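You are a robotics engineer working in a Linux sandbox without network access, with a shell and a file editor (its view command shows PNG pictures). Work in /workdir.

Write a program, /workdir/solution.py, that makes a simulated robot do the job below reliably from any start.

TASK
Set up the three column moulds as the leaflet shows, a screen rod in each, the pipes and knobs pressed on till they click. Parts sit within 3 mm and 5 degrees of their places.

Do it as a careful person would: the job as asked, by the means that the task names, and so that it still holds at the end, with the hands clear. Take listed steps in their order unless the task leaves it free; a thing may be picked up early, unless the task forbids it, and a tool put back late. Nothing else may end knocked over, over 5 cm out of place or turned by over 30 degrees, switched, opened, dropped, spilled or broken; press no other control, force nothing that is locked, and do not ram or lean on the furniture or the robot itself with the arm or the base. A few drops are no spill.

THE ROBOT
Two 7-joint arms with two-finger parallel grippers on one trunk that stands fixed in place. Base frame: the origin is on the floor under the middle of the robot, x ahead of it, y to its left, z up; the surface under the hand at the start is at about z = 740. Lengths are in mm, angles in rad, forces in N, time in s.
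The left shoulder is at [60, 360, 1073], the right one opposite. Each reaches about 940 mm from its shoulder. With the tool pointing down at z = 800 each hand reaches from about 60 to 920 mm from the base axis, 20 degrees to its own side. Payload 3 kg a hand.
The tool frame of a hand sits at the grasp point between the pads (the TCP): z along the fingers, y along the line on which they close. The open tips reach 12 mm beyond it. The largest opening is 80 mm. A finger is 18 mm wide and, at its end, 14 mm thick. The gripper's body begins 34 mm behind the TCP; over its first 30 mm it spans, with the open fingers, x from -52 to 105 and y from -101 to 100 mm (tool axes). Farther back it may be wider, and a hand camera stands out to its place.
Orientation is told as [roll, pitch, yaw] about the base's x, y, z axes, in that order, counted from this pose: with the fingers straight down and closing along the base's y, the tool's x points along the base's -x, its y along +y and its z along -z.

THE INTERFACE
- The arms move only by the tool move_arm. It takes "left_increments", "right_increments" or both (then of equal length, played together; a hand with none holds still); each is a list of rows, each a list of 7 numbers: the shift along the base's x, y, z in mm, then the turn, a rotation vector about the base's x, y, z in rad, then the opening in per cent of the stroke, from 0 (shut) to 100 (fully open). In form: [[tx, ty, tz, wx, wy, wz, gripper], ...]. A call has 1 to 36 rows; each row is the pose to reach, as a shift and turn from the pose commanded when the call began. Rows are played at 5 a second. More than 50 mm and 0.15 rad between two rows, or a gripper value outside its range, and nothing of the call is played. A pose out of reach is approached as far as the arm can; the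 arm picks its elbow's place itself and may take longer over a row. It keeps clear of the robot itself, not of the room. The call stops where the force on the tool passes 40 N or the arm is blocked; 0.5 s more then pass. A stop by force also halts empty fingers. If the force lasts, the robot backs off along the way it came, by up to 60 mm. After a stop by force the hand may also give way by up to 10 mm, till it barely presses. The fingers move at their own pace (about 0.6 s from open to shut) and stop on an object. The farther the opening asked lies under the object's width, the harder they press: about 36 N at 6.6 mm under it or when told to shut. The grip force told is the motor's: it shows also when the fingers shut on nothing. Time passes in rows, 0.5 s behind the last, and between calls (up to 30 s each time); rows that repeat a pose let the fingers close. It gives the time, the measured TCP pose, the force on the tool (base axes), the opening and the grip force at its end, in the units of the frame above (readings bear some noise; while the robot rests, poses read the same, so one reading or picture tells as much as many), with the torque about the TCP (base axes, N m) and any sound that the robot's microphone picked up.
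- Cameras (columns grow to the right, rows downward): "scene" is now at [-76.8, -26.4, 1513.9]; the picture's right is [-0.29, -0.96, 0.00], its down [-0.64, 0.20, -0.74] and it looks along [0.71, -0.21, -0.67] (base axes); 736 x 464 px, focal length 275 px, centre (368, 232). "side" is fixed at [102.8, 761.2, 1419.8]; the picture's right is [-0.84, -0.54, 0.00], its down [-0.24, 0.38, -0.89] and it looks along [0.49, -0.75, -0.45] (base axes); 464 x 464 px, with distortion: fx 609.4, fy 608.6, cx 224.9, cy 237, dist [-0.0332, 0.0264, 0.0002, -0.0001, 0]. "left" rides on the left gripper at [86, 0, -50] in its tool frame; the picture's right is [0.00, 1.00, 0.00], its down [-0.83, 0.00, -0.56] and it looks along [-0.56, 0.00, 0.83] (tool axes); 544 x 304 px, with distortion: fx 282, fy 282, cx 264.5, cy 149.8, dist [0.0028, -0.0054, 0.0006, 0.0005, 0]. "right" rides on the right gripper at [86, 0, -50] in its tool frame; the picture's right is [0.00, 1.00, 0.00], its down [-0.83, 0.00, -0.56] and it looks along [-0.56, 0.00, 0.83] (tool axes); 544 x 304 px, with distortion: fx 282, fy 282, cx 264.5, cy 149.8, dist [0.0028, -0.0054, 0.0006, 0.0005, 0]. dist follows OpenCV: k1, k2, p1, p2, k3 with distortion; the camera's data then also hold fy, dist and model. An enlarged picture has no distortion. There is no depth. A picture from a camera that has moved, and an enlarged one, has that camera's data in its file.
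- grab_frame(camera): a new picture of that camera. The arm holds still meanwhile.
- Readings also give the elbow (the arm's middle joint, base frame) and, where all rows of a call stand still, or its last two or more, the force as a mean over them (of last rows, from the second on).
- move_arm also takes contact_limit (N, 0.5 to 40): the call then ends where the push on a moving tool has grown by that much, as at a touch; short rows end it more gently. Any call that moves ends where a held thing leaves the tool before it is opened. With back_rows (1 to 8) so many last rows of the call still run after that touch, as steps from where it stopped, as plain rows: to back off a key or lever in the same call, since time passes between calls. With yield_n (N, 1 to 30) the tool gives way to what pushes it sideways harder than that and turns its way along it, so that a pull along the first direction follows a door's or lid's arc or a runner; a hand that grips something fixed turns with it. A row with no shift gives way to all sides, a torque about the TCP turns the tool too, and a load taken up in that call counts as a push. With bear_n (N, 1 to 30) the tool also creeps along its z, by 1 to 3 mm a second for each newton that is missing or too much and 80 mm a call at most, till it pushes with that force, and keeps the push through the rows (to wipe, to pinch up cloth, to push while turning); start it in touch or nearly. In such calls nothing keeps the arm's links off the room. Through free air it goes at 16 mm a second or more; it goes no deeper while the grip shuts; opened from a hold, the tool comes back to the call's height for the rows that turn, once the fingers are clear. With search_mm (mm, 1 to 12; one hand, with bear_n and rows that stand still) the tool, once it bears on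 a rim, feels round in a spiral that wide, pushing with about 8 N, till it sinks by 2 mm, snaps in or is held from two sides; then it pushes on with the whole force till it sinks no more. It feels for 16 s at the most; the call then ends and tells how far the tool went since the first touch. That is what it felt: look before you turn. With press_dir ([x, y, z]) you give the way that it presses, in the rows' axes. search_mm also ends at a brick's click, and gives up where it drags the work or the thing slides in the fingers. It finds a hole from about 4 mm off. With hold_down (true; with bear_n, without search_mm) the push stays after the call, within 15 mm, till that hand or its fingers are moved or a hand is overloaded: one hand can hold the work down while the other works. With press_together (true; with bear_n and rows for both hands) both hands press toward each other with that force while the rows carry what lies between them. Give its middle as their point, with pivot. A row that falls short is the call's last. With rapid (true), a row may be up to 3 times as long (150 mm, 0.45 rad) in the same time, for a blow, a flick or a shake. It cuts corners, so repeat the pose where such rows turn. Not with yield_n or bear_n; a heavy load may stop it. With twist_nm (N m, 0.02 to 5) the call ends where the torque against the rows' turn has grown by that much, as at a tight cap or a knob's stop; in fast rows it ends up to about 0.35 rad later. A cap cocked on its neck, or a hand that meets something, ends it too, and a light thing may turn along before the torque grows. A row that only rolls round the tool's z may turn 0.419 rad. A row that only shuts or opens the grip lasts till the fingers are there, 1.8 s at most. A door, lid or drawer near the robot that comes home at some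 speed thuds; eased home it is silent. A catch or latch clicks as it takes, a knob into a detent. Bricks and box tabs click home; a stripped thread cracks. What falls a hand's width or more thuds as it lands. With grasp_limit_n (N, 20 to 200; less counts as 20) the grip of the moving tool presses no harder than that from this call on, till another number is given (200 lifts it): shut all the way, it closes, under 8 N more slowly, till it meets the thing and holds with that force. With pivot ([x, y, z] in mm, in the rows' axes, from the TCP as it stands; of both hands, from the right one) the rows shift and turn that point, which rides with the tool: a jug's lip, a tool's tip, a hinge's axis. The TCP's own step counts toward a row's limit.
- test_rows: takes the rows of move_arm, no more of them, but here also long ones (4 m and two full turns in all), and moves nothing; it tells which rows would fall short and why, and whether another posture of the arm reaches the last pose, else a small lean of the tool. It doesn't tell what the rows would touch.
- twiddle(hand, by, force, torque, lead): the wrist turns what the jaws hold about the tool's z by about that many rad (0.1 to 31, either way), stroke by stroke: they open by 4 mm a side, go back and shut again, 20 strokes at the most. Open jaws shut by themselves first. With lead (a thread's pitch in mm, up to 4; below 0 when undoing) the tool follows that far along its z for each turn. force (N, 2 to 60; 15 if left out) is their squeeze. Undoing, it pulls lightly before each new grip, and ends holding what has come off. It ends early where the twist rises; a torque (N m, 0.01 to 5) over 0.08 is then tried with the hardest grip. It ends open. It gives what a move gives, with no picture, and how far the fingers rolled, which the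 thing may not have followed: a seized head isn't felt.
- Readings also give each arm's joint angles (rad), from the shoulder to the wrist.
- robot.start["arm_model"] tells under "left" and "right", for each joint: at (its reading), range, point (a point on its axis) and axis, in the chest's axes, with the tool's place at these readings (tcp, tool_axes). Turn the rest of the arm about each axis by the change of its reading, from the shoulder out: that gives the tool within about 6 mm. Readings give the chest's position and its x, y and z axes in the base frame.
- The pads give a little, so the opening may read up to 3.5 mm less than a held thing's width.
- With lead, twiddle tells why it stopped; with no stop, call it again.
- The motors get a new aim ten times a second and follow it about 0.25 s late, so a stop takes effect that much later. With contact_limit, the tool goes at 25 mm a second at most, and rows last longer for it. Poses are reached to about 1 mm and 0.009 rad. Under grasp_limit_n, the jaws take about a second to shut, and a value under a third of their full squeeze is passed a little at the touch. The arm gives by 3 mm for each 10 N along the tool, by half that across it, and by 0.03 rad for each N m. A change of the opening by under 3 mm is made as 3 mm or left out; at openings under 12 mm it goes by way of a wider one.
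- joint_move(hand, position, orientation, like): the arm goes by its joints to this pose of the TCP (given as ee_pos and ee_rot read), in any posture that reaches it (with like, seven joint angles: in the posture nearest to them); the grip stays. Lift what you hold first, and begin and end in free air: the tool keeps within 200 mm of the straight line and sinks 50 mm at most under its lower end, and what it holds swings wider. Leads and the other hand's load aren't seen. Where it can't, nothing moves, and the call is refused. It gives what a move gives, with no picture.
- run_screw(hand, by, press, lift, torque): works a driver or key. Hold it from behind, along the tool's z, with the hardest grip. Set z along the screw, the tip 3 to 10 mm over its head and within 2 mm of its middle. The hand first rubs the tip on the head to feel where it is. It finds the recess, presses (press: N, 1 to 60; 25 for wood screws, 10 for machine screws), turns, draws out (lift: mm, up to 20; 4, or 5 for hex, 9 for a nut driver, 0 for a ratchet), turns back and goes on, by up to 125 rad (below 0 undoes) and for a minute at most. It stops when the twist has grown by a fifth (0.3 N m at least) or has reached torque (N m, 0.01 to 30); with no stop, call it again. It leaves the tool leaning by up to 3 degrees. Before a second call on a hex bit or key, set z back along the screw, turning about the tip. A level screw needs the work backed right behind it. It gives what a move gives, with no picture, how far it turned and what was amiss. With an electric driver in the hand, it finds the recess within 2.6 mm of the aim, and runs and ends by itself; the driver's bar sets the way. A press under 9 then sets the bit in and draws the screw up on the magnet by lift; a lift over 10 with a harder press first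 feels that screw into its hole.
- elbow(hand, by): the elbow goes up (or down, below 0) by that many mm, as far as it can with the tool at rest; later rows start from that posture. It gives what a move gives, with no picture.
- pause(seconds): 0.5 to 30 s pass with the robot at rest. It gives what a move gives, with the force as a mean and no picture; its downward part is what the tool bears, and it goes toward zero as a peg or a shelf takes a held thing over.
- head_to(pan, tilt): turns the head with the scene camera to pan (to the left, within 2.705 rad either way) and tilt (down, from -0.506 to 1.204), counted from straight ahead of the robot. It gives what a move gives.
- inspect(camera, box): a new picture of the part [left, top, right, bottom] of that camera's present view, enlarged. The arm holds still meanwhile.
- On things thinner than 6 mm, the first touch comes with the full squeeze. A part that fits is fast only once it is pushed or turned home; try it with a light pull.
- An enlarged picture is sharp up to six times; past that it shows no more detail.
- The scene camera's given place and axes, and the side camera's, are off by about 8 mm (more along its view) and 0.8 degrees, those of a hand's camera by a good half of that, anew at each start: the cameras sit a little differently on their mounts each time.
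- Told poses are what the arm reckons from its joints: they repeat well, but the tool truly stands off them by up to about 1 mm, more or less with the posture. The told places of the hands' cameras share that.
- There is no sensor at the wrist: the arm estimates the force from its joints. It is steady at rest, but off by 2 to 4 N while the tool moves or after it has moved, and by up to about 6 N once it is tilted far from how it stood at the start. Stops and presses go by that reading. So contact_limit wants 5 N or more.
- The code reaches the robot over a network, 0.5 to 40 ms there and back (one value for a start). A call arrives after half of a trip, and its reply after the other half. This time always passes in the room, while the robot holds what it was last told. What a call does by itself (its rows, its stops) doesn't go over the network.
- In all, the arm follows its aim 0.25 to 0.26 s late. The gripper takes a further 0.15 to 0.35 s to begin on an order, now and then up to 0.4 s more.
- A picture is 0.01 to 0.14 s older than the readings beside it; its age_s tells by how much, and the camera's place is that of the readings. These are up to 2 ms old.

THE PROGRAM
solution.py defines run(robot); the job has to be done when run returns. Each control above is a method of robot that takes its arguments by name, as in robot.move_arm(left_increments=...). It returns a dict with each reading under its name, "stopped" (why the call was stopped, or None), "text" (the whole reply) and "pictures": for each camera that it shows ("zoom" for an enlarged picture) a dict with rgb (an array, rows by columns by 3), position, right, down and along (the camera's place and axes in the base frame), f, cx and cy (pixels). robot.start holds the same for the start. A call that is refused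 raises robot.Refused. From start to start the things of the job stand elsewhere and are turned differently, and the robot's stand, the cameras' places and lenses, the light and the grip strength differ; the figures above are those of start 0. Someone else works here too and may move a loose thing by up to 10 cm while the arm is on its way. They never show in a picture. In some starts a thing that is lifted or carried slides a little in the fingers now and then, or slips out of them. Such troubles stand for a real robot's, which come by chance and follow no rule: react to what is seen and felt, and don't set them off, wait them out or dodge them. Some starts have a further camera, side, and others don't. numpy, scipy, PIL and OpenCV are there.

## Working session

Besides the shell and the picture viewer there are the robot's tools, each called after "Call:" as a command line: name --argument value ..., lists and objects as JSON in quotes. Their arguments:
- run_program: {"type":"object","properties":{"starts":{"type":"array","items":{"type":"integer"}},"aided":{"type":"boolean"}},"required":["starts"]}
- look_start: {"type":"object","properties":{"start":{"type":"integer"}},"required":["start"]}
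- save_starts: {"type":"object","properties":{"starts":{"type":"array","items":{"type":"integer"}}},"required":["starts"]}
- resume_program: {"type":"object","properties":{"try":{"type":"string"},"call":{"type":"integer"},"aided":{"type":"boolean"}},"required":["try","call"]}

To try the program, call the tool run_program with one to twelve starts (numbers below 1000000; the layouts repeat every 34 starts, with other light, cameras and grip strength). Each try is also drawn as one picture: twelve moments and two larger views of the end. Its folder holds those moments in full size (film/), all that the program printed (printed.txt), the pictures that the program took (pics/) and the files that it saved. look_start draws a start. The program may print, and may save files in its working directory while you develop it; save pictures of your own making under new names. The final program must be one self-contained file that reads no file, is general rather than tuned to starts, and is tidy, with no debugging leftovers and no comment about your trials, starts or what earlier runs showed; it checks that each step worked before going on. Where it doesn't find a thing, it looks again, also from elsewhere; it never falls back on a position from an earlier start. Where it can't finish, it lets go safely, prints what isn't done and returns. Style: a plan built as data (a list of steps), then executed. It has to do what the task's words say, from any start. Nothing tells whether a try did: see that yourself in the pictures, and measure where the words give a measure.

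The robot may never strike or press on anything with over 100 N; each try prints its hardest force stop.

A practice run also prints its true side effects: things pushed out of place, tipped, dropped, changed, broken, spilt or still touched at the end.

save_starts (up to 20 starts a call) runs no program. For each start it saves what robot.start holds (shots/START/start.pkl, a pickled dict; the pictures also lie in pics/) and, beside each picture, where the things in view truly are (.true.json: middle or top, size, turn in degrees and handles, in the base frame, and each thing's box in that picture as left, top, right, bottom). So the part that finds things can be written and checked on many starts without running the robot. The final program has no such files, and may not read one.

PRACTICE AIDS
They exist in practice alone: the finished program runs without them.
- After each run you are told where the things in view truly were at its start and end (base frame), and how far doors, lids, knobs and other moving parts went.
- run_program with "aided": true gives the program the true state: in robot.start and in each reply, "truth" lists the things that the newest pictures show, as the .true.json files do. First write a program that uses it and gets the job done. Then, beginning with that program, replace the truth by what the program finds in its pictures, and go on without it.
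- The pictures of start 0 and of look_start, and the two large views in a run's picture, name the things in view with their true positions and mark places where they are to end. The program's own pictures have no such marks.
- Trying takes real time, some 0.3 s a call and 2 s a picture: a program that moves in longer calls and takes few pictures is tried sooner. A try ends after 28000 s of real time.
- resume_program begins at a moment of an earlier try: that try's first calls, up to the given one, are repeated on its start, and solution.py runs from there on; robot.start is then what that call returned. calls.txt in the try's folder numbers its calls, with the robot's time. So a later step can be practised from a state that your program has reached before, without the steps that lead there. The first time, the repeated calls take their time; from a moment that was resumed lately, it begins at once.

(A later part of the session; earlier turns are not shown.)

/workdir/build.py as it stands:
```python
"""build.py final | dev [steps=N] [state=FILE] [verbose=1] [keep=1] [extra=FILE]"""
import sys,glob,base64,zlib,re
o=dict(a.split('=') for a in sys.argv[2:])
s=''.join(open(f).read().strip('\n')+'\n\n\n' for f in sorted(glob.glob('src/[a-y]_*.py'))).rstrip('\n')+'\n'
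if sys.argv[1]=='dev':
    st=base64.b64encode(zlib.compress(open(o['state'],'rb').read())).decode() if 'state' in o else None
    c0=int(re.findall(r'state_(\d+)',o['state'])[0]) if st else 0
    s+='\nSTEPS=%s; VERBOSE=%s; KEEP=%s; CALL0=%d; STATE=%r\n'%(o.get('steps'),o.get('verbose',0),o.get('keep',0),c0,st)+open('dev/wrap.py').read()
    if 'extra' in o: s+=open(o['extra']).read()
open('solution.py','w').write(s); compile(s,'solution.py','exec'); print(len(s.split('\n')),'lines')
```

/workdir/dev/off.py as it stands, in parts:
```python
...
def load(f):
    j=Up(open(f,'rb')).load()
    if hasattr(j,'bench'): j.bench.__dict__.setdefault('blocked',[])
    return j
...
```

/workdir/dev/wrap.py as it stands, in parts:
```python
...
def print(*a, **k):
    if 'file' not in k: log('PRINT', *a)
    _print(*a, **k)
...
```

Call:
run_program --starts '[330,331,332,333,334,335,336,337,338,339]'

```text
start 330: the program ran to its end; ended at 640 s after 424 calls; force stops 0; side effects: none; picture: runs/059_start330/film.png
truly, at the start (base frame, mm): foot bung middle [623.0, -14.0, 757.0], turned -107.0 degrees; flower screen rod middle [633.0, -536.0, 811.0], turned -102.0 degrees; guide lid middle [627.0, -616.0, 750.0], turned -107.0 degrees; foot bung middle [751.0, -15.0, 757.0], turned -107.0 degrees; flower screen rod middle [657.0, -441.0, 811.0], turned -61.0 degrees; guide lid middle [728.0, -594.0, 750.0], turned -109.0 degrees; foot bung middle [865.0, 15.0, 757.0], turned -84.0 degrees; flower screen rod middle [822.0, -512.0, 811.0], turned -84.0 degrees; guide lid middle [826.0, -593.0, 750.0], turned -81.0 degrees; pipe yoke middle [740.0, -331.0, 745.0], turned -88.0 degrees; mould pipe middle [616.0, -153.0, 795.0], turned -5.0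 degrees; pull knob middle [612.0, -252.0, 751.0], turned 38.0 degrees; mould pipe middle [748.0, -119.0, 795.0], turned -1.0 degrees; pull knob middle [589.0, -329.0, 751.0], turned 21.0 degrees; mould pipe middle [879.0, -91.0, 795.0], turned 15.0 degrees; pull knob middle [657.0, -300.0, 751.0], turned -32.0 degrees
truly, at the end (base frame, mm): foot bung middle [825.0, -230.0, 765.0], turned -113.0 degrees; flower screen rod middle [826.0, -310.0, 853.0], turned -77.0 degrees; guide lid middle [825.0, -230.0, 882.0], turned -111.0 degrees; foot bung middle [826.0, -310.0, 765.0], turned 159.0 degrees; flower screen rod middle [825.0, -230.0, 853.0], turned -75.0 degrees; guide lid middle [826.0, -309.0, 882.0], turned -94.0 degrees; foot bung middle [825.0, -390.0, 765.0], turned 26.0 degrees; flower screen rod middle [825.0, -390.0, 853.0], turned -39.0 degrees; guide lid middle [825.0, -390.0, 882.0], turned -104.0 degrees; pipe yoke middle [825.0, -309.0, 835.0], turned -90.0 degrees; mould pipe middle [825.0, -230.0, 825.0], turned 24.0 degrees; pull knob middle [826.0, -309.0, 923.0], turned 21.0 degrees; mould pipe middle [826.0, -310.0, 825.0], turned 60.0 degrees; pull knob middle [825.0, -390.0, 923.0], turned 20.0 degrees; mould pipe middle [825.0, -390.0, 825.0], turned 131.0 degrees; pull knob middle [825.0, -230.0, 923.0], turned -21.0 degrees
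Trying again, as the pipe left the fingers.
Trying again, as the pipe left the fingers.
Trying again, as a part is not where it was.

start 331: the program ran to its end; ended at 563 s after 370 calls; force stops 0; side effects: none; picture: runs/059_start331/film.png
truly, at the start (base frame, mm): foot bung middle [605.0, -20.0, 757.0], turned -89.0 degrees; flower screen rod middle [635.0, -455.0, 811.0], turned -97.0 degrees; guide lid middle [621.0, -605.0, 750.0], turned -90.0 degrees; foot bung middle [711.0, -25.0, 757.0], turned -103.0 degrees; flower screen rod middle [765.0, -535.0, 811.0], turned -103.0 degrees; guide lid middle [732.0, -632.0, 750.0], turned -67.0 degrees; foot bung middle [801.0, 8.0, 757.0], turned -72.0 degrees; flower screen rod middle [830.0, -485.0, 811.0], turned -88.0 degrees; guide lid middle [896.0, -652.0, 750.0], turned -78.0 degrees; pipe yoke middle [723.0, -339.0, 745.0], turned -83.0 degrees; mould pipe middle [651.0, -117.0, 795.0], turned 30.0 degrees; pull knob middle [633.0, -233.0, 751.0], turned 19.0 degrees; mould pipe middle [750.0, -115.0, 795.0], turned -7.0 degrees; pull knob middle [588.0, -298.0, 751.0], turned -3.0 degrees; mould pipe middle [874.0, -119.0, 795.0], turned -20.0 degrees; pull knob middle [632.0, -296.0, 751.0], turned -21.0 degrees
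truly, at the end (base frame, mm): foot bung middle [824.0, -230.0, 765.0], turned 32.0 degrees; flower screen rod middle [824.0, -230.0, 853.0], turned -84.0 degrees; guide lid middle [825.0, -309.0, 882.0], turned -98.0 degrees; foot bung middle [825.0, -310.0, 765.0], turned -1.0 degrees; flower screen rod middle [824.0, -309.0, 853.0], turned -89.0 degrees; guide lid middle [824.0, -230.0, 882.0], turned -58.0 degrees; foot bung middle [826.0, -390.0, 765.0], turned -84.0 degrees; flower screen rod middle [825.0, -390.0, 853.0], turned -13.0 degrees; guide lid middle [826.0, -390.0, 882.0], turned -173.0 degrees; pipe yoke middle [825.0, -310.0, 835.0], turned -90.0 degrees; mould pipe middle [824.0, -230.0, 825.0], turned 53.0 degrees; pull knob middle [824.0, -309.0, 923.0], turned -26.0 degrees; mould pipe middle [825.0, -310.0, 825.0], turned 58.0 degrees; pull knob middle [824.0, -230.0, 923.0], turned -3.0 degrees; mould pipe middle [826.0, -390.0, 825.0], turned 22.0 degrees; pull knob middle [825.0, -390.0, 923.0], turned -30.0 degrees
Trying again, as the yoke left the fingers.

start 332: the program ran to its end; ended at 578 s after 382 calls; force stops 0; side effects: none; picture: runs/059_start332/film.png
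truly, at the start (base frame, mm): foot bung middle [606.0, 1.0, 757.0], turned -111.0 degrees; flower screen rod middle [671.0, -515.0, 811.0], turned -87.0 degrees; guide lid middle [643.0, -654.0, 750.0], turned -105.0 degrees; foot bung middle [748.0, 7.0, 757.0], turned -81.0 degrees; flower screen rod middle [751.0, -527.0, 811.0], turned -104.0 degrees; guide lid middle [734.0, -628.0, 750.0], turned -55.0 degrees; foot bung middle [869.0, -22.0, 757.0], turned -82.0 degrees; flower screen rod middle [818.0, -523.0, 811.0], turned -93.0 degrees; guide lid middle [830.0, -649.0, 750.0], turned -101.0 degrees; pipe yoke middle [712.0, -319.0, 745.0], turned -77.0 degrees; mould pipe middle [649.0, -79.0, 795.0], turned 11.0 degrees; pull knob middle [598.0, -221.0, 751.0], turned 6.0 degrees; mould pipe middle [744.0, -109.0, 795.0], turned -13.0 degrees; pull knob middle [587.0, -318.0, 751.0], turned 5.0 degrees; mould pipe middle [859.0, -128.0, 795.0], turned -6.0 degrees; pull knob middle [616.0, -437.0, 751.0], turned -3.0 degrees
truly, at the end (base frame, mm): foot bung middle [824.0, -231.0, 765.0], turned -54.0 degrees; flower screen rod middle [823.0, -231.0, 853.0], turned -64.0 degrees; guide lid middle [824.0, -389.0, 882.0], turned -54.0 degrees; foot bung middle [825.0, -310.0, 765.0], turned -101.0 degrees; flower screen rod middle [825.0, -311.0, 853.0], turned -79.0 degrees; guide lid middle [824.0, -230.0, 882.0], turned -6.0 degrees; foot bung middle [825.0, -390.0, 765.0], turned 174.0 degrees; flower screen rod middle [824.0, -390.0, 853.0], turned -55.0 degrees; guide lid middle [825.0, -310.0, 882.0], turned -48.0 degrees; pipe yoke middle [825.0, -310.0, 835.0], turned -90.0 degrees; mould pipe middle [824.0, -231.0, 825.0], turned -9.0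 degrees; pull knob middle [825.0, -311.0, 923.0], turned -6.0 degrees; mould pipe middle [825.0, -310.0, 825.0], turned 54.0 degrees; pull knob middle [824.0, -390.0, 923.0], turned 0.0 degrees; mould pipe middle [825.0, -390.0, 825.0], turned -98.0 degrees; pull knob middle [823.0, -230.0, 923.0], turned 11.0 degrees

start 333: the program ran to its end; ended at 593 s after 390 calls; force stops 0; side effects: none; picture: runs/059_start333/film.png
truly, at the start (base frame, mm): foot bung middle [627.0, -13.0, 757.0], turned -102.0 degrees; flower screen rod middle [666.0, -531.0, 811.0], turned -101.0 degrees; guide lid middle [632.0, -625.0, 750.0], turned -108.0 degrees; foot bung middle [743.0, 19.0, 757.0], turned -71.0 degrees; flower screen rod middle [754.0, -556.0, 811.0], turned -103.0 degrees; guide lid middle [728.0, -640.0, 750.0], turned -67.0 degrees; foot bung middle [843.0, -2.0, 757.0], turned -91.0 degrees; flower screen rod middle [841.0, -567.0, 811.0], turned -99.0 degrees; guide lid middle [816.0, -640.0, 750.0], turned -101.0 degrees; pipe yoke middle [726.0, -339.0, 745.0], turned -74.0 degrees; mould pipe middle [644.0, -116.0, 795.0], turned -23.0 degrees; pull knob middle [740.0, -160.0, 751.0], turned -7.0 degrees; mould pipe middle [727.0, -85.0, 795.0], turned 10.0 degrees; pull knob middle [607.0, -315.0, 751.0], turned -8.0 degrees; mould pipe middle [894.0, -189.0, 795.0], turned 4.0 degrees; pull knob middle [591.0, -396.0, 751.0], turned -22.0 degrees
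truly, at the end (base frame, mm): foot bung middle [824.0, -230.0, 765.0], turned 17.0 degrees; flower screen rod middle [824.0, -230.0, 853.0], turned -76.0 degrees; guide lid middle [825.0, -390.0, 882.0], turned -164.0 degrees; foot bung middle [825.0, -311.0, 765.0], turned 36.0 degrees; flower screen rod middle [824.0, -311.0, 853.0], turned -88.0 degrees; guide lid middle [825.0, -230.0, 882.0], turned -61.0 degrees; foot bung middle [825.0, -391.0, 765.0], turned 151.0 degrees; flower screen rod middle [825.0, -390.0, 853.0], turned -84.0 degrees; guide lid middle [825.0, -311.0, 882.0], turned -47.0 degrees; pipe yoke middle [824.0, -310.0, 835.0], turned -90.0 degrees; mould pipe middle [825.0, -311.0, 825.0], turned 18.0 degrees; pull knob middle [825.0, -390.0, 923.0], turned 3.0 degrees; mould pipe middle [824.0, -230.0, 825.0], turned 52.0 degrees; pull knob middle [824.0, -230.0, 923.0], turned -54.0 degrees; mould pipe middle [825.0, -391.0, 825.0], turned 86.0 degrees; pull knob middle [824.0, -311.0, 923.0], turned -30.0 degrees
Trying again, as the pipe left the fingers.
Trying again, as the yoke left the fingers.

start 334: the program ran to its end; ended at 538 s after 362 calls; force stops 0; side effects: none; picture: runs/059_start334/film.png
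truly, at the start (base frame, mm): foot bung middle [650.0, -11.0, 757.0], turned -100.0 degrees; flower screen rod middle [608.0, -485.0, 811.0], turned -65.0 degrees; guide lid middle [737.0, -702.0, 750.0], turned -65.0 degrees; foot bung middle [739.0, -4.0, 757.0], turned -90.0 degrees; flower screen rod middle [759.0, -519.0, 811.0], turned -72.0 degrees; guide lid middle [708.0, -598.0, 750.0], turned -87.0 degrees; foot bung middle [866.0, -14.0, 757.0], turned -81.0 degrees; flower screen rod middle [850.0, -528.0, 811.0], turned -110.0 degrees; guide lid middle [836.0, -623.0, 750.0], turned -85.0 degrees; pipe yoke middle [715.0, -329.0, 745.0], turned -82.0 degrees; mould pipe middle [610.0, -182.0, 795.0], turned -23.0 degrees; pull knob middle [577.0, -243.0, 751.0], turned 1.0 degrees; mould pipe middle [718.0, -115.0, 795.0], turned -6.0 degrees; pull knob middle [621.0, -244.0, 751.0], turned -17.0 degrees; mould pipe middle [792.0, -126.0, 795.0], turned -3.0 degrees; pull knob middle [598.0, -341.0, 751.0], turned 3.0 degrees
truly, at the end (base frame, mm): foot bung middle [825.0, -231.0, 765.0], turned -140.0 degrees; flower screen rod middle [824.0, -231.0, 853.0], turned -44.0 degrees; guide lid middle [824.0, -389.0, 882.0], turned -38.0 degrees; foot bung middle [825.0, -311.0, 765.0], turned 4.0 degrees; flower screen rod middle [825.0, -312.0, 853.0], turned -79.0 degrees; guide lid middle [824.0, -231.0, 882.0], turned -105.0 degrees; foot bung middle [824.0, -389.0, 765.0], turned -36.0 degrees; flower screen rod middle [823.0, -389.0, 853.0], turned -79.0 degrees; guide lid middle [825.0, -311.0, 882.0], turned -31.0 degrees; pipe yoke middle [825.0, -311.0, 835.0], turned -90.0 degrees; mould pipe middle [825.0, -231.0, 825.0], turned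 25.0 degrees; pull knob middle [823.0, -389.0, 923.0], turned -12.0 degrees; mould pipe middle [825.0, -311.0, 825.0], turned 29.0 degrees; pull knob middle [825.0, -312.0, 923.0], turned -12.0 degrees; mould pipe middle [824.0, -389.0, 825.0], turned -31.0 degrees; pull knob middle [824.0, -231.0, 923.0], turned 9.0 degrees

start 335: the program ran to its end; ended at 540 s after 361 calls; force stops 0; side effects: none; picture: runs/059_start335/film.png
truly, at the start (base frame, mm): foot bung middle [642.0, -9.0, 757.0], turned -119.0 degrees; flower screen rod middle [644.0, -460.0, 811.0], turned -91.0 degrees; guide lid middle [635.0, -617.0, 750.0], turned -104.0 degrees; foot bung middle [733.0, 18.0, 757.0], turned -94.0 degrees; flower screen rod middle [718.0, -515.0, 811.0], turned -77.0 degrees; guide lid middle [750.0, -654.0, 750.0], turned -98.0 degrees; foot bung middle [864.0, -6.0, 757.0], turned -112.0 degrees; flower screen rod middle [787.0, -534.0, 811.0], turned -83.0 degrees; guide lid middle [830.0, -610.0, 750.0], turned -90.0 degrees; pipe yoke middle [736.0, -320.0, 745.0], turned -85.0 degrees; mould pipe middle [611.0, -112.0, 795.0], turned 8.0 degrees; pull knob middle [615.0, -182.0, 751.0], turned 17.0 degrees; mould pipe middle [726.0, -81.0, 795.0], turned -4.0 degrees; pull knob middle [631.0, -247.0, 751.0], turned 6.0 degrees; mould pipe middle [818.0, -111.0, 795.0], turned 29.0 degrees; pull knob middle [590.0, -363.0, 751.0], turned -10.0 degrees
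truly, at the end (base frame, mm): foot bung middle [825.0, -231.0, 765.0], turned 0.0 degrees; flower screen rod middle [825.0, -230.0, 853.0], turned -78.0 degrees; guide lid middle [826.0, -311.0, 882.0], turned -113.0 degrees; foot bung middle [825.0, -311.0, 765.0], turned 17.0 degrees; flower screen rod middle [825.0, -311.0, 853.0], turned -61.0 degrees; guide lid middle [825.0, -389.0, 882.0], turned -93.0 degrees; foot bung middle [825.0, -390.0, 765.0], turned -104.0 degrees; flower screen rod middle [825.0, -389.0, 853.0], turned -99.0 degrees; guide lid middle [825.0, -230.0, 882.0], turned -41.0 degrees; pipe yoke middle [825.0, -311.0, 835.0], turned -90.0 degrees; mould pipe middle [825.0, -231.0, 825.0], turned 34.0 degrees; pull knob middle [825.0, -389.0, 923.0], turned 5.0 degrees; mould pipe middle [825.0, -311.0, 825.0], turned 33.0 degrees; pull knob middle [825.0, -311.0, 923.0], turned 44.0 degrees; mould pipe middle [825.0, -390.0, 825.0], turned 8.0 degrees; pull knob middle [825.0, -230.0, 923.0], turned -4.0 degrees

start 336: the program ran to its end; ended at 597 s after 394 calls; force stops 1, the hardest at 40 N; side effects: none; picture: runs/059_start336/film.png
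truly, at the start (base frame, mm): foot bung middle [609.0, 8.0, 757.0], turned -113.0 degrees; flower screen rod middle [605.0, -437.0, 811.0], turned -82.0 degrees; guide lid middle [638.0, -661.0, 750.0], turned -102.0 degrees; foot bung middle [738.0, -12.0, 757.0], turned -91.0 degrees; flower screen rod middle [705.0, -541.0, 811.0], turned -99.0 degrees; guide lid middle [742.0, -614.0, 750.0], turned -83.0 degrees; foot bung middle [842.0, 5.0, 757.0], turned -84.0 degrees; flower screen rod middle [816.0, -488.0, 811.0], turned -60.0 degrees; guide lid middle [820.0, -608.0, 750.0], turned -96.0 degrees; pipe yoke middle [729.0, -297.0, 745.0], turned -78.0 degrees; mould pipe middle [616.0, -175.0, 795.0], turned 1.0 degrees; pull knob middle [615.0, -262.0, 751.0], turned 20.0 degrees; mould pipe middle [674.0, -105.0, 795.0], turned -18.0 degrees; pull knob middle [620.0, -316.0, 751.0], turned 27.0 degrees; mould pipe middle [875.0, -81.0, 795.0], turned 28.0 degrees; pull knob middle [617.0, -365.0, 751.0], turned 11.0 degrees
truly, at the end (base frame, mm): foot bung middle [825.0, -230.0, 765.0], turned -108.0 degrees; flower screen rod middle [824.0, -230.0, 853.0], turned -67.0 degrees; guide lid middle [827.0, -389.0, 882.0], turned -54.0 degrees; foot bung middle [825.0, -310.0, 765.0], turned -153.0 degrees; flower screen rod middle [825.0, -310.0, 853.0], turned -84.0 degrees; guide lid middle [825.0, -311.0, 882.0], turned -93.0 degrees; foot bung middle [826.0, -389.0, 765.0], turned -169.0 degrees; flower screen rod middle [826.0, -389.0, 853.0], turned -133.0 degrees; guide lid middle [825.0, -230.0, 882.0], turned -29.0 degrees; pipe yoke middle [825.0, -310.0, 835.0], turned -90.0 degrees; mould pipe middle [825.0, -310.0, 825.0], turned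 43.0 degrees; pull knob middle [824.0, -230.0, 923.0], turned -44.0 degrees; mould pipe middle [825.0, -230.0, 825.0], turned 16.0 degrees; pull knob middle [825.0, -310.0, 923.0], turned -38.0 degrees; mould pipe middle [826.0, -389.0, 825.0], turned 50.0 degrees; pull knob middle [826.0, -389.0, 923.0], turned 12.0 degrees
Trying again, as a part is not where it was.
Trying again, as the bung left the fingers.

start 337: the program ran to its end; ended at 530 s after 358 calls; force stops 0; side effects: none; picture: runs/059_start337/film.png
truly, at the start (base frame, mm): foot bung middle [602.0, -17.0, 757.0], turned -94.0 degrees; flower screen rod middle [665.0, -521.0, 811.0], turned -82.0 degrees; guide lid middle [724.0, -688.0, 750.0], turned -82.0 degrees; foot bung middle [696.0, -21.0, 757.0], turned -80.0 degrees; flower screen rod middle [745.0, -534.0, 811.0], turned -78.0 degrees; guide lid middle [649.0, -600.0, 750.0], turned -104.0 degrees; foot bung middle [853.0, -10.0, 757.0], turned -81.0 degrees; flower screen rod middle [838.0, -499.0, 811.0], turned -93.0 degrees; guide lid middle [854.0, -656.0, 750.0], turned -110.0 degrees; pipe yoke middle [730.0, -324.0, 745.0], turned -76.0 degrees; mould pipe middle [657.0, -120.0, 795.0], turned 4.0 degrees; pull knob middle [637.0, -242.0, 751.0], turned -7.0 degrees; mould pipe middle [738.0, -112.0, 795.0], turned 7.0 degrees; pull knob middle [585.0, -233.0, 751.0], turned -13.0 degrees; mould pipe middle [870.0, -119.0, 795.0], turned 20.0 degrees; pull knob middle [601.0, -427.0, 751.0], turned 3.0 degrees
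truly, at the end (base frame, mm): foot bung middle [825.0, -231.0, 765.0], turned -133.0 degrees; flower screen rod middle [824.0, -230.0, 853.0], turned -58.0 degrees; guide lid middle [824.0, -310.0, 882.0], turned 11.0 degrees; foot bung middle [825.0, -310.0, 765.0], turned 25.0 degrees; flower screen rod middle [824.0, -310.0, 853.0], turned -55.0 degrees; guide lid middle [824.0, -230.0, 882.0], turned -89.0 degrees; foot bung middle [825.0, -389.0, 765.0], turned 4.0 degrees; flower screen rod middle [824.0, -389.0, 853.0], turned -46.0 degrees; guide lid middle [825.0, -389.0, 882.0], turned -129.0 degrees; pipe yoke middle [825.0, -309.0, 835.0], turned -90.0 degrees; mould pipe middle [825.0, -310.0, 825.0], turned 39.0 degrees; pull knob middle [824.0, -310.0, 923.0], turned -15.0 degrees; mould pipe middle [825.0, -231.0, 825.0], turned 40.0 degrees; pull knob middle [824.0, -389.0, 923.0], turned -21.0 degrees; mould pipe middle [825.0, -389.0, 825.0], turned 55.0 degrees; pull knob middle [824.0, -230.0, 923.0], turned 16.0 degrees

start 338: the program ran to its end; ended at 508 s after 349 calls; force stops 0; side effects: none; picture: runs/059_start338/film.png
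truly, at the start (base frame, mm): foot bung middle [631.0, 45.0, 757.0], turned -103.0 degrees; flower screen rod middle [604.0, -494.0, 811.0], turned -94.0 degrees; guide lid middle [617.0, -635.0, 750.0], turned -124.0 degrees; foot bung middle [722.0, 22.0, 757.0], turned -81.0 degrees; flower screen rod middle [759.0, -516.0, 811.0], turned -88.0 degrees; guide lid middle [713.0, -655.0, 750.0], turned -81.0 degrees; foot bung middle [841.0, -26.0, 757.0], turned -102.0 degrees; flower screen rod middle [828.0, -554.0, 811.0], turned -82.0 degrees; guide lid middle [862.0, -645.0, 750.0], turned -68.0 degrees; pipe yoke middle [703.0, -319.0, 745.0], turned -97.0 degrees; mould pipe middle [631.0, -44.0, 795.0], turned 5.0 degrees; pull knob middle [597.0, -256.0, 751.0], turned 18.0 degrees; mould pipe middle [635.0, -116.0, 795.0], turned -3.0 degrees; pull knob middle [605.0, -202.0, 751.0], turned -28.0 degrees; mould pipe middle [801.0, -103.0, 795.0], turned 11.0 degrees; pull knob middle [616.0, -377.0, 751.0], turned 14.0 degrees
truly, at the end (base frame, mm): foot bung middle [826.0, -310.0, 765.0], turned -118.0 degrees; flower screen rod middle [824.0, -230.0, 853.0], turned -71.0 degrees; guide lid middle [824.0, -230.0, 882.0], turned -125.0 degrees; foot bung middle [825.0, -230.0, 765.0], turned -113.0 degrees; flower screen rod middle [825.0, -309.0, 853.0], turned -88.0 degrees; guide lid middle [825.0, -309.0, 882.0], turned -24.0 degrees; foot bung middle [825.0, -390.0, 765.0], turned 144.0 degrees; flower screen rod middle [825.0, -390.0, 853.0], turned -67.0 degrees; guide lid middle [825.0, -390.0, 882.0], turned -105.0 degrees; pipe yoke middle [825.0, -311.0, 835.0], turned -90.0 degrees; mould pipe middle [826.0, -310.0, 825.0], turned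 -17.0 degrees; pull knob middle [825.0, -390.0, 923.0], turned 6.0 degrees; mould pipe middle [825.0, -390.0, 825.0], turned -69.0 degrees; pull knob middle [825.0, -309.0, 923.0], turned -89.0 degrees; mould pipe middle [825.0, -230.0, 825.0], turned 14.0 degrees; pull knob middle [824.0, -230.0, 923.0], turned 23.0 degrees

start 339: the program ran to its end; ended at 516 s after 352 calls; force stops 0; side effects: none; picture: runs/059_start339/film.png
truly, at the start (base frame, mm): foot bung middle [625.0, 0.0, 757.0], turned -86.0 degrees; flower screen rod middle [617.0, -483.0, 811.0], turned -116.0 degrees; guide lid middle [726.0, -699.0, 750.0], turned -70.0 degrees; foot bung middle [707.0, 28.0, 757.0], turned -88.0 degrees; flower screen rod middle [738.0, -490.0, 811.0], turned -91.0 degrees; guide lid middle [743.0, -608.0, 750.0], turned -84.0 degrees; foot bung middle [846.0, -17.0, 757.0], turned -102.0 degrees; flower screen rod middle [813.0, -487.0, 811.0], turned -99.0 degrees; guide lid middle [839.0, -634.0, 750.0], turned -77.0 degrees; pipe yoke middle [698.0, -301.0, 745.0], turned -90.0 degrees; mould pipe middle [606.0, -177.0, 795.0], turned -17.0 degrees; pull knob middle [614.0, -263.0, 751.0], turned 30.0 degrees; mould pipe middle [736.0, -93.0, 795.0], turned 31.0 degrees; pull knob middle [606.0, -325.0, 751.0], turned -15.0 degrees; mould pipe middle [849.0, -129.0, 795.0], turned 18.0 degrees; pull knob middle [588.0, -380.0, 751.0], turned 12.0 degrees
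truly, at the end (base frame, mm): foot bung middle [825.0, -230.0, 765.0], turned -61.0 degrees; flower screen rod middle [824.0, -230.0, 853.0], turned -94.0 degrees; guide lid middle [824.0, -390.0, 882.0], turned -45.0 degrees; foot bung middle [825.0, -310.0, 765.0], turned -119.0 degrees; flower screen rod middle [824.0, -310.0, 853.0], turned -84.0 degrees; guide lid middle [824.0, -230.0, 882.0], turned -85.0 degrees; foot bung middle [825.0, -390.0, 765.0], turned 139.0 degrees; flower screen rod middle [824.0, -390.0, 853.0], turned -174.0 degrees; guide lid middle [824.0, -310.0, 882.0], turned -22.0 degrees; pipe yoke middle [825.0, -310.0, 835.0], turned -90.0 degrees; mould pipe middle [825.0, -390.0, 825.0], turned -77.0 degrees; pull knob middle [824.0, -230.0, 923.0], turned -11.0 degrees; mould pipe middle [825.0, -310.0, 825.0], turned 64.0 degrees; pull knob middle [824.0, -310.0, 923.0], turned -58.0 degrees; mould pipe middle [825.0, -230.0, 825.0], turned 35.0 degrees; pull knob middle [824.0, -390.0, 923.0], turned 14.0 degrees
```

View /workdir/runs/058_start320/film.png

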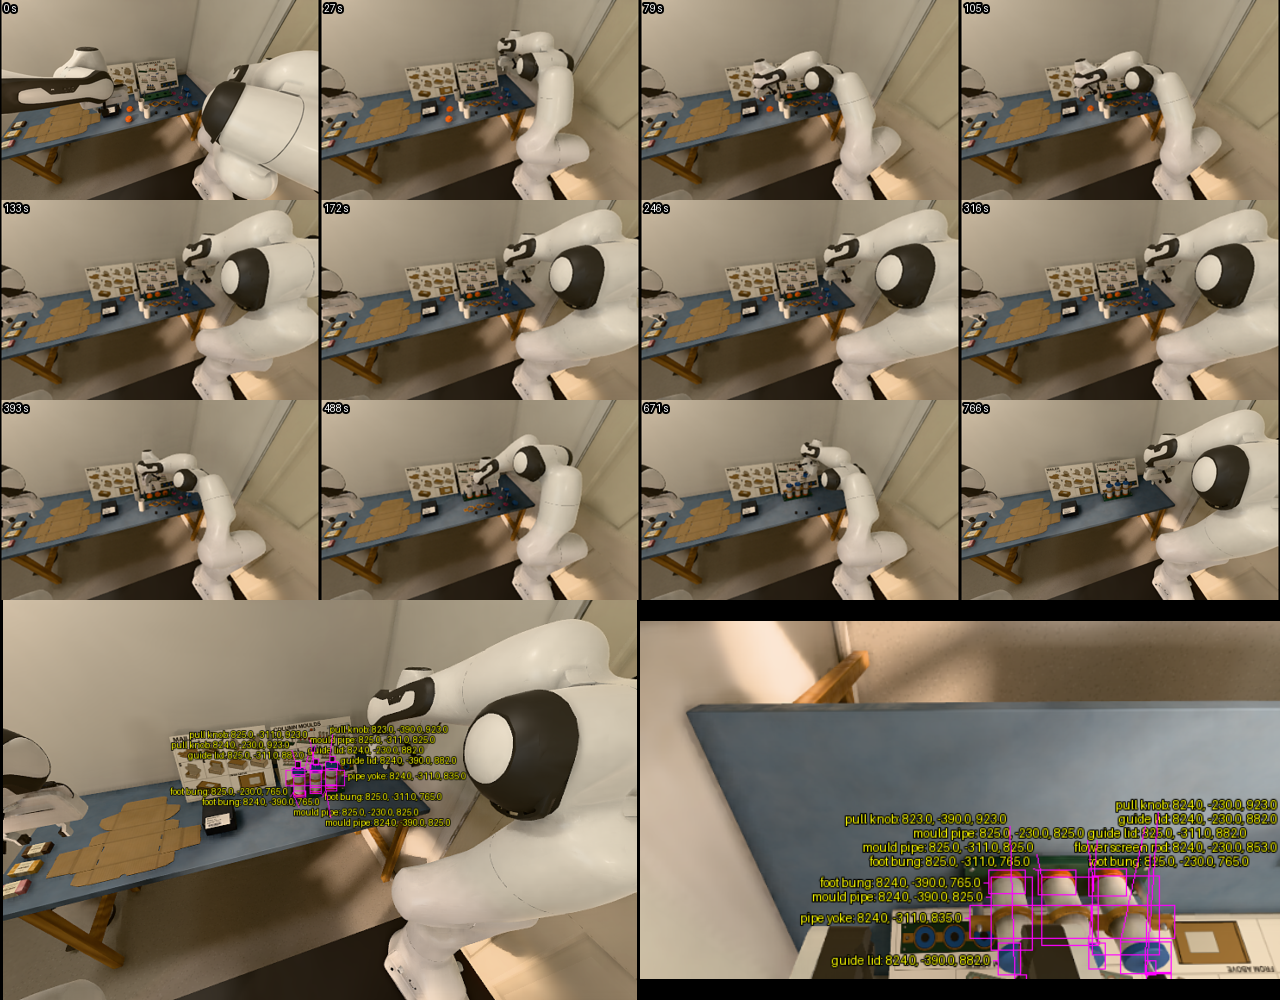

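```bash
cd /workdir; head -5 runs/058_start320/calls.txt | cut -c1-300; grep -n -B3 "left the tool" runs/058_start320/calls.txt | cut -c1-260 | head -40
```

```text
1 2.6 s move_arm
2 4.1 s joint_move
3 6.2 s move_arm
4 7.8 s joint_move
5 10.3 s move_arm
```

```bash
cd /workdir && python build.py dev steps=7
```

```text
2020 lines
```

Call:
run_program --starts '[320,336]' --aided true

```text
start 320: the program ran to its end; ended at 365 s after 228 calls; force stops 0; side effects: none; picture: runs/060_start320/film.png
truly, at the start (base frame, mm): foot bung middle [604.0, -1.0, 757.0], turned -91.0 degrees; flower screen rod middle [634.0, -522.0, 811.0], turned -98.0 degrees; guide lid middle [615.0, -607.0, 750.0], turned -64.0 degrees; foot bung middle [714.0, -24.0, 757.0], turned -82.0 degrees; flower screen rod middle [735.0, -520.0, 811.0], turned -90.0 degrees; guide lid middle [735.0, -603.0, 750.0], turned -114.0 degrees; foot bung middle [869.0, 22.0, 757.0], turned -63.0 degrees; flower screen rod middle [820.0, -483.0, 811.0], turned -113.0 degrees; guide lid middle [824.0, -630.0, 750.0], turned -68.0 degrees; pipe yoke middle [703.0, -337.0, 745.0], turned -101.0 degrees; mould pipe middle [601.0, -150.0, 795.0], turned 6.0 degrees; pull knob middle [611.0, -229.0, 751.0], turned -12.0 degrees; mould pipe middle [692.0, -127.0, 795.0], turned -5.0 degrees; pull knob middle [582.0, -314.0, 751.0], turned -7.0 degrees; mould pipe middle [840.0, -114.0, 795.0], turned 6.0 degrees; pull knob middle [595.0, -437.0, 751.0], turned -25.0 degrees
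truly, at the end (base frame, mm): foot bung middle [825.0, -231.0, 765.0], turned -80.0 degrees; flower screen rod middle [634.0, -522.0, 811.0], turned -98.0 degrees; guide lid middle [615.0, -607.0, 750.0], turned -64.0 degrees; foot bung middle [825.0, -310.0, 765.0], turned -88.0 degrees; flower screen rod middle [735.0, -520.0, 811.0], turned -90.0 degrees; guide lid middle [735.0, -603.0, 750.0], turned -114.0 degrees; foot bung middle [824.0, -390.0, 765.0], turned 55.0 degrees; flower screen rod middle [820.0, -483.0, 811.0], turned -113.0 degrees; guide lid middle [824.0, -630.0, 750.0], turned -68.0 degrees; pipe yoke middle [825.0, -310.0, 835.0], turned -90.0 degrees; mould pipe middle [825.0, -310.0, 825.0], turned 44.0 degrees; pull knob middle [611.0, -229.0, 751.0], turned -12.0 degrees; mould pipe middle [825.0, -231.0, 825.0], turned 26.0 degrees; pull knob middle [582.0, -314.0, 751.0], turned -7.0 degrees; mould pipe middle [824.0, -390.0, 825.0], turned 9.0 degrees; pull knob middle [595.0, -437.0, 751.0], turned -25.0 degrees
Trying again, as a part is not where it was.
Trying again, as a part is not where it was.
Not done: the rod at +80 mm along the base.
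Not done: the rod at +0 mm along the base.
Not done: the rod at -80 mm along the base.
Not done: the lid at +80 mm along the base.
Not done: the lid at +0 mm along the base.
Not done: the lid at -80 mm along the base.
Not done: the knob at +80 mm along the base.
Not done: the knob at +0 mm along the base.
Not done: the knob at -80 mm along the base.
END placed 7 real 549 s cpu 36

start 336: the program ran to its end; ended at 319 s after 208 calls; force stops 0; side effects: none; picture: runs/060_start336/film.png
truly, at the start (base frame, mm): foot bung middle [609.0, 8.0, 757.0], turned -113.0 degrees; flower screen rod middle [605.0, -437.0, 811.0], turned -82.0 degrees; guide lid middle [638.0, -661.0, 750.0], turned -102.0 degrees; foot bung middle [738.0, -12.0, 757.0], turned -91.0 degrees; flower screen rod middle [705.0, -541.0, 811.0], turned -99.0 degrees; guide lid middle [742.0, -614.0, 750.0], turned -83.0 degrees; foot bung middle [842.0, 5.0, 757.0], turned -84.0 degrees; flower screen rod middle [816.0, -488.0, 811.0], turned -60.0 degrees; guide lid middle [820.0, -608.0, 750.0], turned -96.0 degrees; pipe yoke middle [729.0, -297.0, 745.0], turned -78.0 degrees; mould pipe middle [616.0, -175.0, 795.0], turned 1.0 degrees; pull knob middle [615.0, -262.0, 751.0], turned 20.0 degrees; mould pipe middle [674.0, -105.0, 795.0], turned -18.0 degrees; pull knob middle [620.0, -316.0, 751.0], turned 27.0 degrees; mould pipe middle [875.0, -81.0, 795.0], turned 28.0 degrees; pull knob middle [617.0, -365.0, 751.0], turned 11.0 degrees
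truly, at the end (base frame, mm): foot bung middle [825.0, -230.0, 765.0], turned -156.0 degrees; flower screen rod middle [605.0, -437.0, 811.0], turned -82.0 degrees; guide lid middle [638.0, -661.0, 750.0], turned -102.0 degrees; foot bung middle [826.0, -311.0, 765.0], turned -152.0 degrees; flower screen rod middle [705.0, -541.0, 811.0], turned -99.0 degrees; guide lid middle [742.0, -614.0, 750.0], turned -83.0 degrees; foot bung middle [826.0, -389.0, 765.0], turned 78.0 degrees; flower screen rod middle [816.0, -488.0, 811.0], turned -60.0 degrees; guide lid middle [820.0, -608.0, 750.0], turned -96.0 degrees; pipe yoke middle [826.0, -310.0, 835.0], turned -90.0 degrees; mould pipe middle [826.0, -311.0, 825.0], turned 45.0 degrees; pull knob middle [615.0, -262.0, 751.0], turned 20.0 degrees; mould pipe middle [825.0, -230.0, 825.0], turned 20.0 degrees; pull knob middle [620.0, -316.0, 751.0], turned 27.0 degrees; mould pipe middle [826.0, -389.0, 825.0], turned 47.0 degrees; pull knob middle [617.0, -365.0, 751.0], turned 11.0 degrees
Trying again, as a part is not where it was.
Not done: the rod at +80 mm along the base.
Not done: the rod at +0 mm along the base.
Not done: the rod at -80 mm along the base.
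Not done: the lid at +80 mm along the base.
Not done: the lid at +0 mm along the base.
Not done: the lid at -80 mm along the base.
Not done: the knob at +80 mm along the base.
Not done: the knob at +0 mm along the base.
Not done: the knob at -80 mm along the base.
END placed 7 real 488 s cpu 31
```

```bash
cd /workdir && cp final_058.py solution.py && python - <<'E'
import json,glob,os
import numpy as np
d='runs/058_start320/'
calls={int(l.split()[0]):l.split()[1:] for l in open(d+'calls.txt')}
fs=sorted(glob.glob(d+'pics/*.json'))
print(len(fs)); print(json.load(open(fs[10])))
for f in fs:
    n=os.path.basename(f); k=int(n.split('_')[0])
    if 60<k<215:
        j=json.load(open(f)); print(n[:-5],calls.get(k,[''])[0],np.round(j['position']).astype(int),np.round(j['along'],2),end=' | ')
E
sed -n '75,200p' runs/058_start320/calls.txt | awk '{printf "%s:%s:%s ", $1,$2,substr($4,1,4)}'; grep -v "move_arm$\|grab_frame$\|inspect$\|joint_move$" runs/059_start336/calls.txt | head
```

```text
114
{'position': [498.6, -583.3, 1110.7], 'right': [0.0059, 1.0, 0.0041], 'down': [0.8265, -0.0072, 0.563], 'along': [0.563, 0.0001, -0.8265], 'f': 282.0, 'cx': 264.5, 'cy': 149.8, 'fy': 282.0, 'dist': [0.0028, -0.0054, 0.0006, 0.0005, 0], 'model': 'radial', 'age_s': 0.046}
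065_right 110.2 [ 499  -64 1111] [ 0.56 -0.   -0.83] | 067_zoom 117.3 [569  24 990] [ 0.53 -0.19 -0.83] | 070_zoom 119.6 [ 577 -102  990] [ 0.51  0.25 -0.82] | 072_zoom 121.5 [ 672 -184  991] [ 0.17  0.54 -0.83] | 075_right 126.3 [651 -81 961] [ 0.46  0.33 -0.83] | 077_right 133.4 [652 -82 861] [ 0.45  0.33 -0.83] | 083_zoom 142.3 [ 758 -364  870] [ 0.45  0.35 -0.82] | 093_zoom 159.9 [ 758 -363  960] [ 0.45  0.34 -0.82] | 098_left 178.9 [ 524  105 1099] [ 0.47 -0.32 -0.83] | 100_left 183.8 [ 644  117 1050] [ 0.2  -0.52 -0.83] | 103_left 186.8 [774  34 905] [ 0.92 -0.12 -0.36] | 105_left 190.7 [774  34 805] [ 0.92 -0.12 -0.36] | 109_right 200.8 [ 639  -93 1101] [ 0.56 -0.   -0.83] | 111_zoom 203.6 [680  55 991] [ 0.52 -0.2  -0.83] | 113_zoom 205.8 [705 -57 991] [ 0.51  0.23 -0.83] | 116_zoom 218.8 [ 775 -149  992] [ 0.19  0.53 -0.83] | 121_left 232.0 [ 913    9 1002] [ 0.  0. -1.] | 124_left 235.0 [911   9 903] [ 0.  0. -1.] | 133_right 253.6 [ 639  -94 1100] [ 0.57 -0.   -0.82] | 135_zoom 255.8 [682  51 990] [ 0.53 -0.21 -0.82] | 137_zoom 266.9 [708 -63 990] [ 0.51  0.23 -0.83] | 140_zoom 274.1 [ 776 -155  991] [ 0.19  0.53 -0.83] | 146_left 285.5 [ 907   -4 1003] [ 0.  0. -1.] | 149_left 296.3 [906  -3 903] [ 0.  0. -1.] | 158_right 315.6 [ 639  -93 1101] [ 0.56 -0.   -0.83] | 160_zoom 322.8 [686  45 991] [ 0.52 -0.21 -0.83] | 162_zoom 327.7 [711 -68 992] [ 0.51  0.23 -0.83] | 164_zoom 328.7 [ 779 -162  991] [ 0.19  0.53 -0.83] | 169_left 340.6 [ 906  -19 1002] [ 0.  0. -1.] | 171_left 343.2 [904 -18 902] [ 0.  0. -1.] | 180_right 361.0 [ 639  -93 1101] [ 0.56  0.   -0.83] | 183_zoom 368.7 [686  44 991] [ 0.53 -0.21 -0.82] | 185_zoom 370.9 [711 -70 991] [ 0.51  0.23 -0.83] | 187_zoom 372.8 [ 779 -162  991] [ 0.19  0.53 -0.83] | 193_left 380.9 [ 907  -18 1002] [ 0. -0. -1.]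 | 195_left 382.3 [905 -16 903] [ 0. -0. -1.] | 201_zoom 394.6 [620  43 905] [-0.  0. -1.] | 210_right 403.6 [506   9 946] [ 0.7  -0.01 -0.72] | 212_right 406.0 [507  11 846] [ 0.7  -0.02 -0.72] | 75:126.3:move 76:126.3:insp 77:133.4:move 78:134.7:join 79:137.3:move 80:137.3:grab 81:139.2:move 82:139.2:grab 83:142.3:move 84:142.4:grab 85:147.2:move 86:147.2:grab 87:152.0:move 88:154.8:move 89:154.8:grab 90:157.6:move 91:157.6:insp 92:159.9:move 93:159.9:insp 94:162.1:move 95:162.2:insp 96:172.1:move 97:176.8:move 98:178.9:move 99:179.0:grab 100:183.8:move 101:183.9:grab 102:184.9:move 103:186.8:move 104:188.9:move 105:190.7:move 106:195.7:move 107:197.8:move 108:200.7:move 109:200.8:grab 110:203.6:move 111:203.6:insp 112:205.8:move 113:205.8:insp 114:208.0:move 115:208.1:insp 116:218.8:move 117:220.1:join 118:224.7:move 119:227.1:move 120:227.1:grab 121:232.0:move 122:232.0:grab 123:233.0:move 124:235.0:move 125:236.5:move 126:238.7:move 127:243.3:move 128:245.7:move 129:248.6:move 130:248.7:grab 131:251.4:move 132:251.4:insp 133:253.6:move 134:253.7:insp 135:255.8:move 136:255.9:insp 137:266.9:move 138:271.5:move 139:274.1:move 140:274.1:grab 141:279.1:move 142:279.1:grab 143:280.1:move 144:282.0:move 145:284.1:move 146:285.5:move 147:291.0:move 148:293.5:move 149:296.3:move 150:296.4:grab 151:299.2:move 152:299.2:insp 153:301.4:move 154:301.4:insp 155:303.6:move 156:303.6:insp 157:314.3:move 158:315.6:join 159:320.2:move 160:322.8:move 161:322.8:grab 162:327.7:move 163:327.7:grab 164:328.7:move 165:330.7:move 166:332.7:move 167:339.3:move 168:339.4:insp 169:340.6:move 170:341.7:move 171:343.2:move 172:345.6:move 173:351.2:move 174:352.6:join 175:355.8:move 176:355.8:grab 177:358.0:move 178:358.0:grab 179:359.0:move 180:361.0:move 181:362.5:move 182:368.7:move 183:368.7:insp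 184:369.9:move 185:370.9:move 186:371.8:move 187:372.8:move 188:373.9:move 189:375.3:move 190:377.6:move 191:377.7:insp 192:380.9:move 193:380.9:grab 194:382.3:move 195:382.3:grab 196:383.3:move 197:386.1:move 198:388.1:move 199:392.9:move 200:393.0:insp 
```

```bash
cd /workdir && python - <<'E'
import cv2,numpy as np
d='runs/058_start320/pics/'
ns=['105_left','111_zoom','124_left','135_zoom','149_left','160_zoom','171_left','183_zoom','195_left']
ims=[]
for n in ns:
    im=cv2.resize(cv2.imread(d+n+'.png'),(544,304)); cv2.putText(im,n,(5,18),0,0.6,(0,255,255),2); ims.append(im)
cv2.imwrite('/tmp/m.png',np.vstack([np.hstack(ims[i:i+3]) for i in (0,3,6)]))
E
```

```text
(no output)
```

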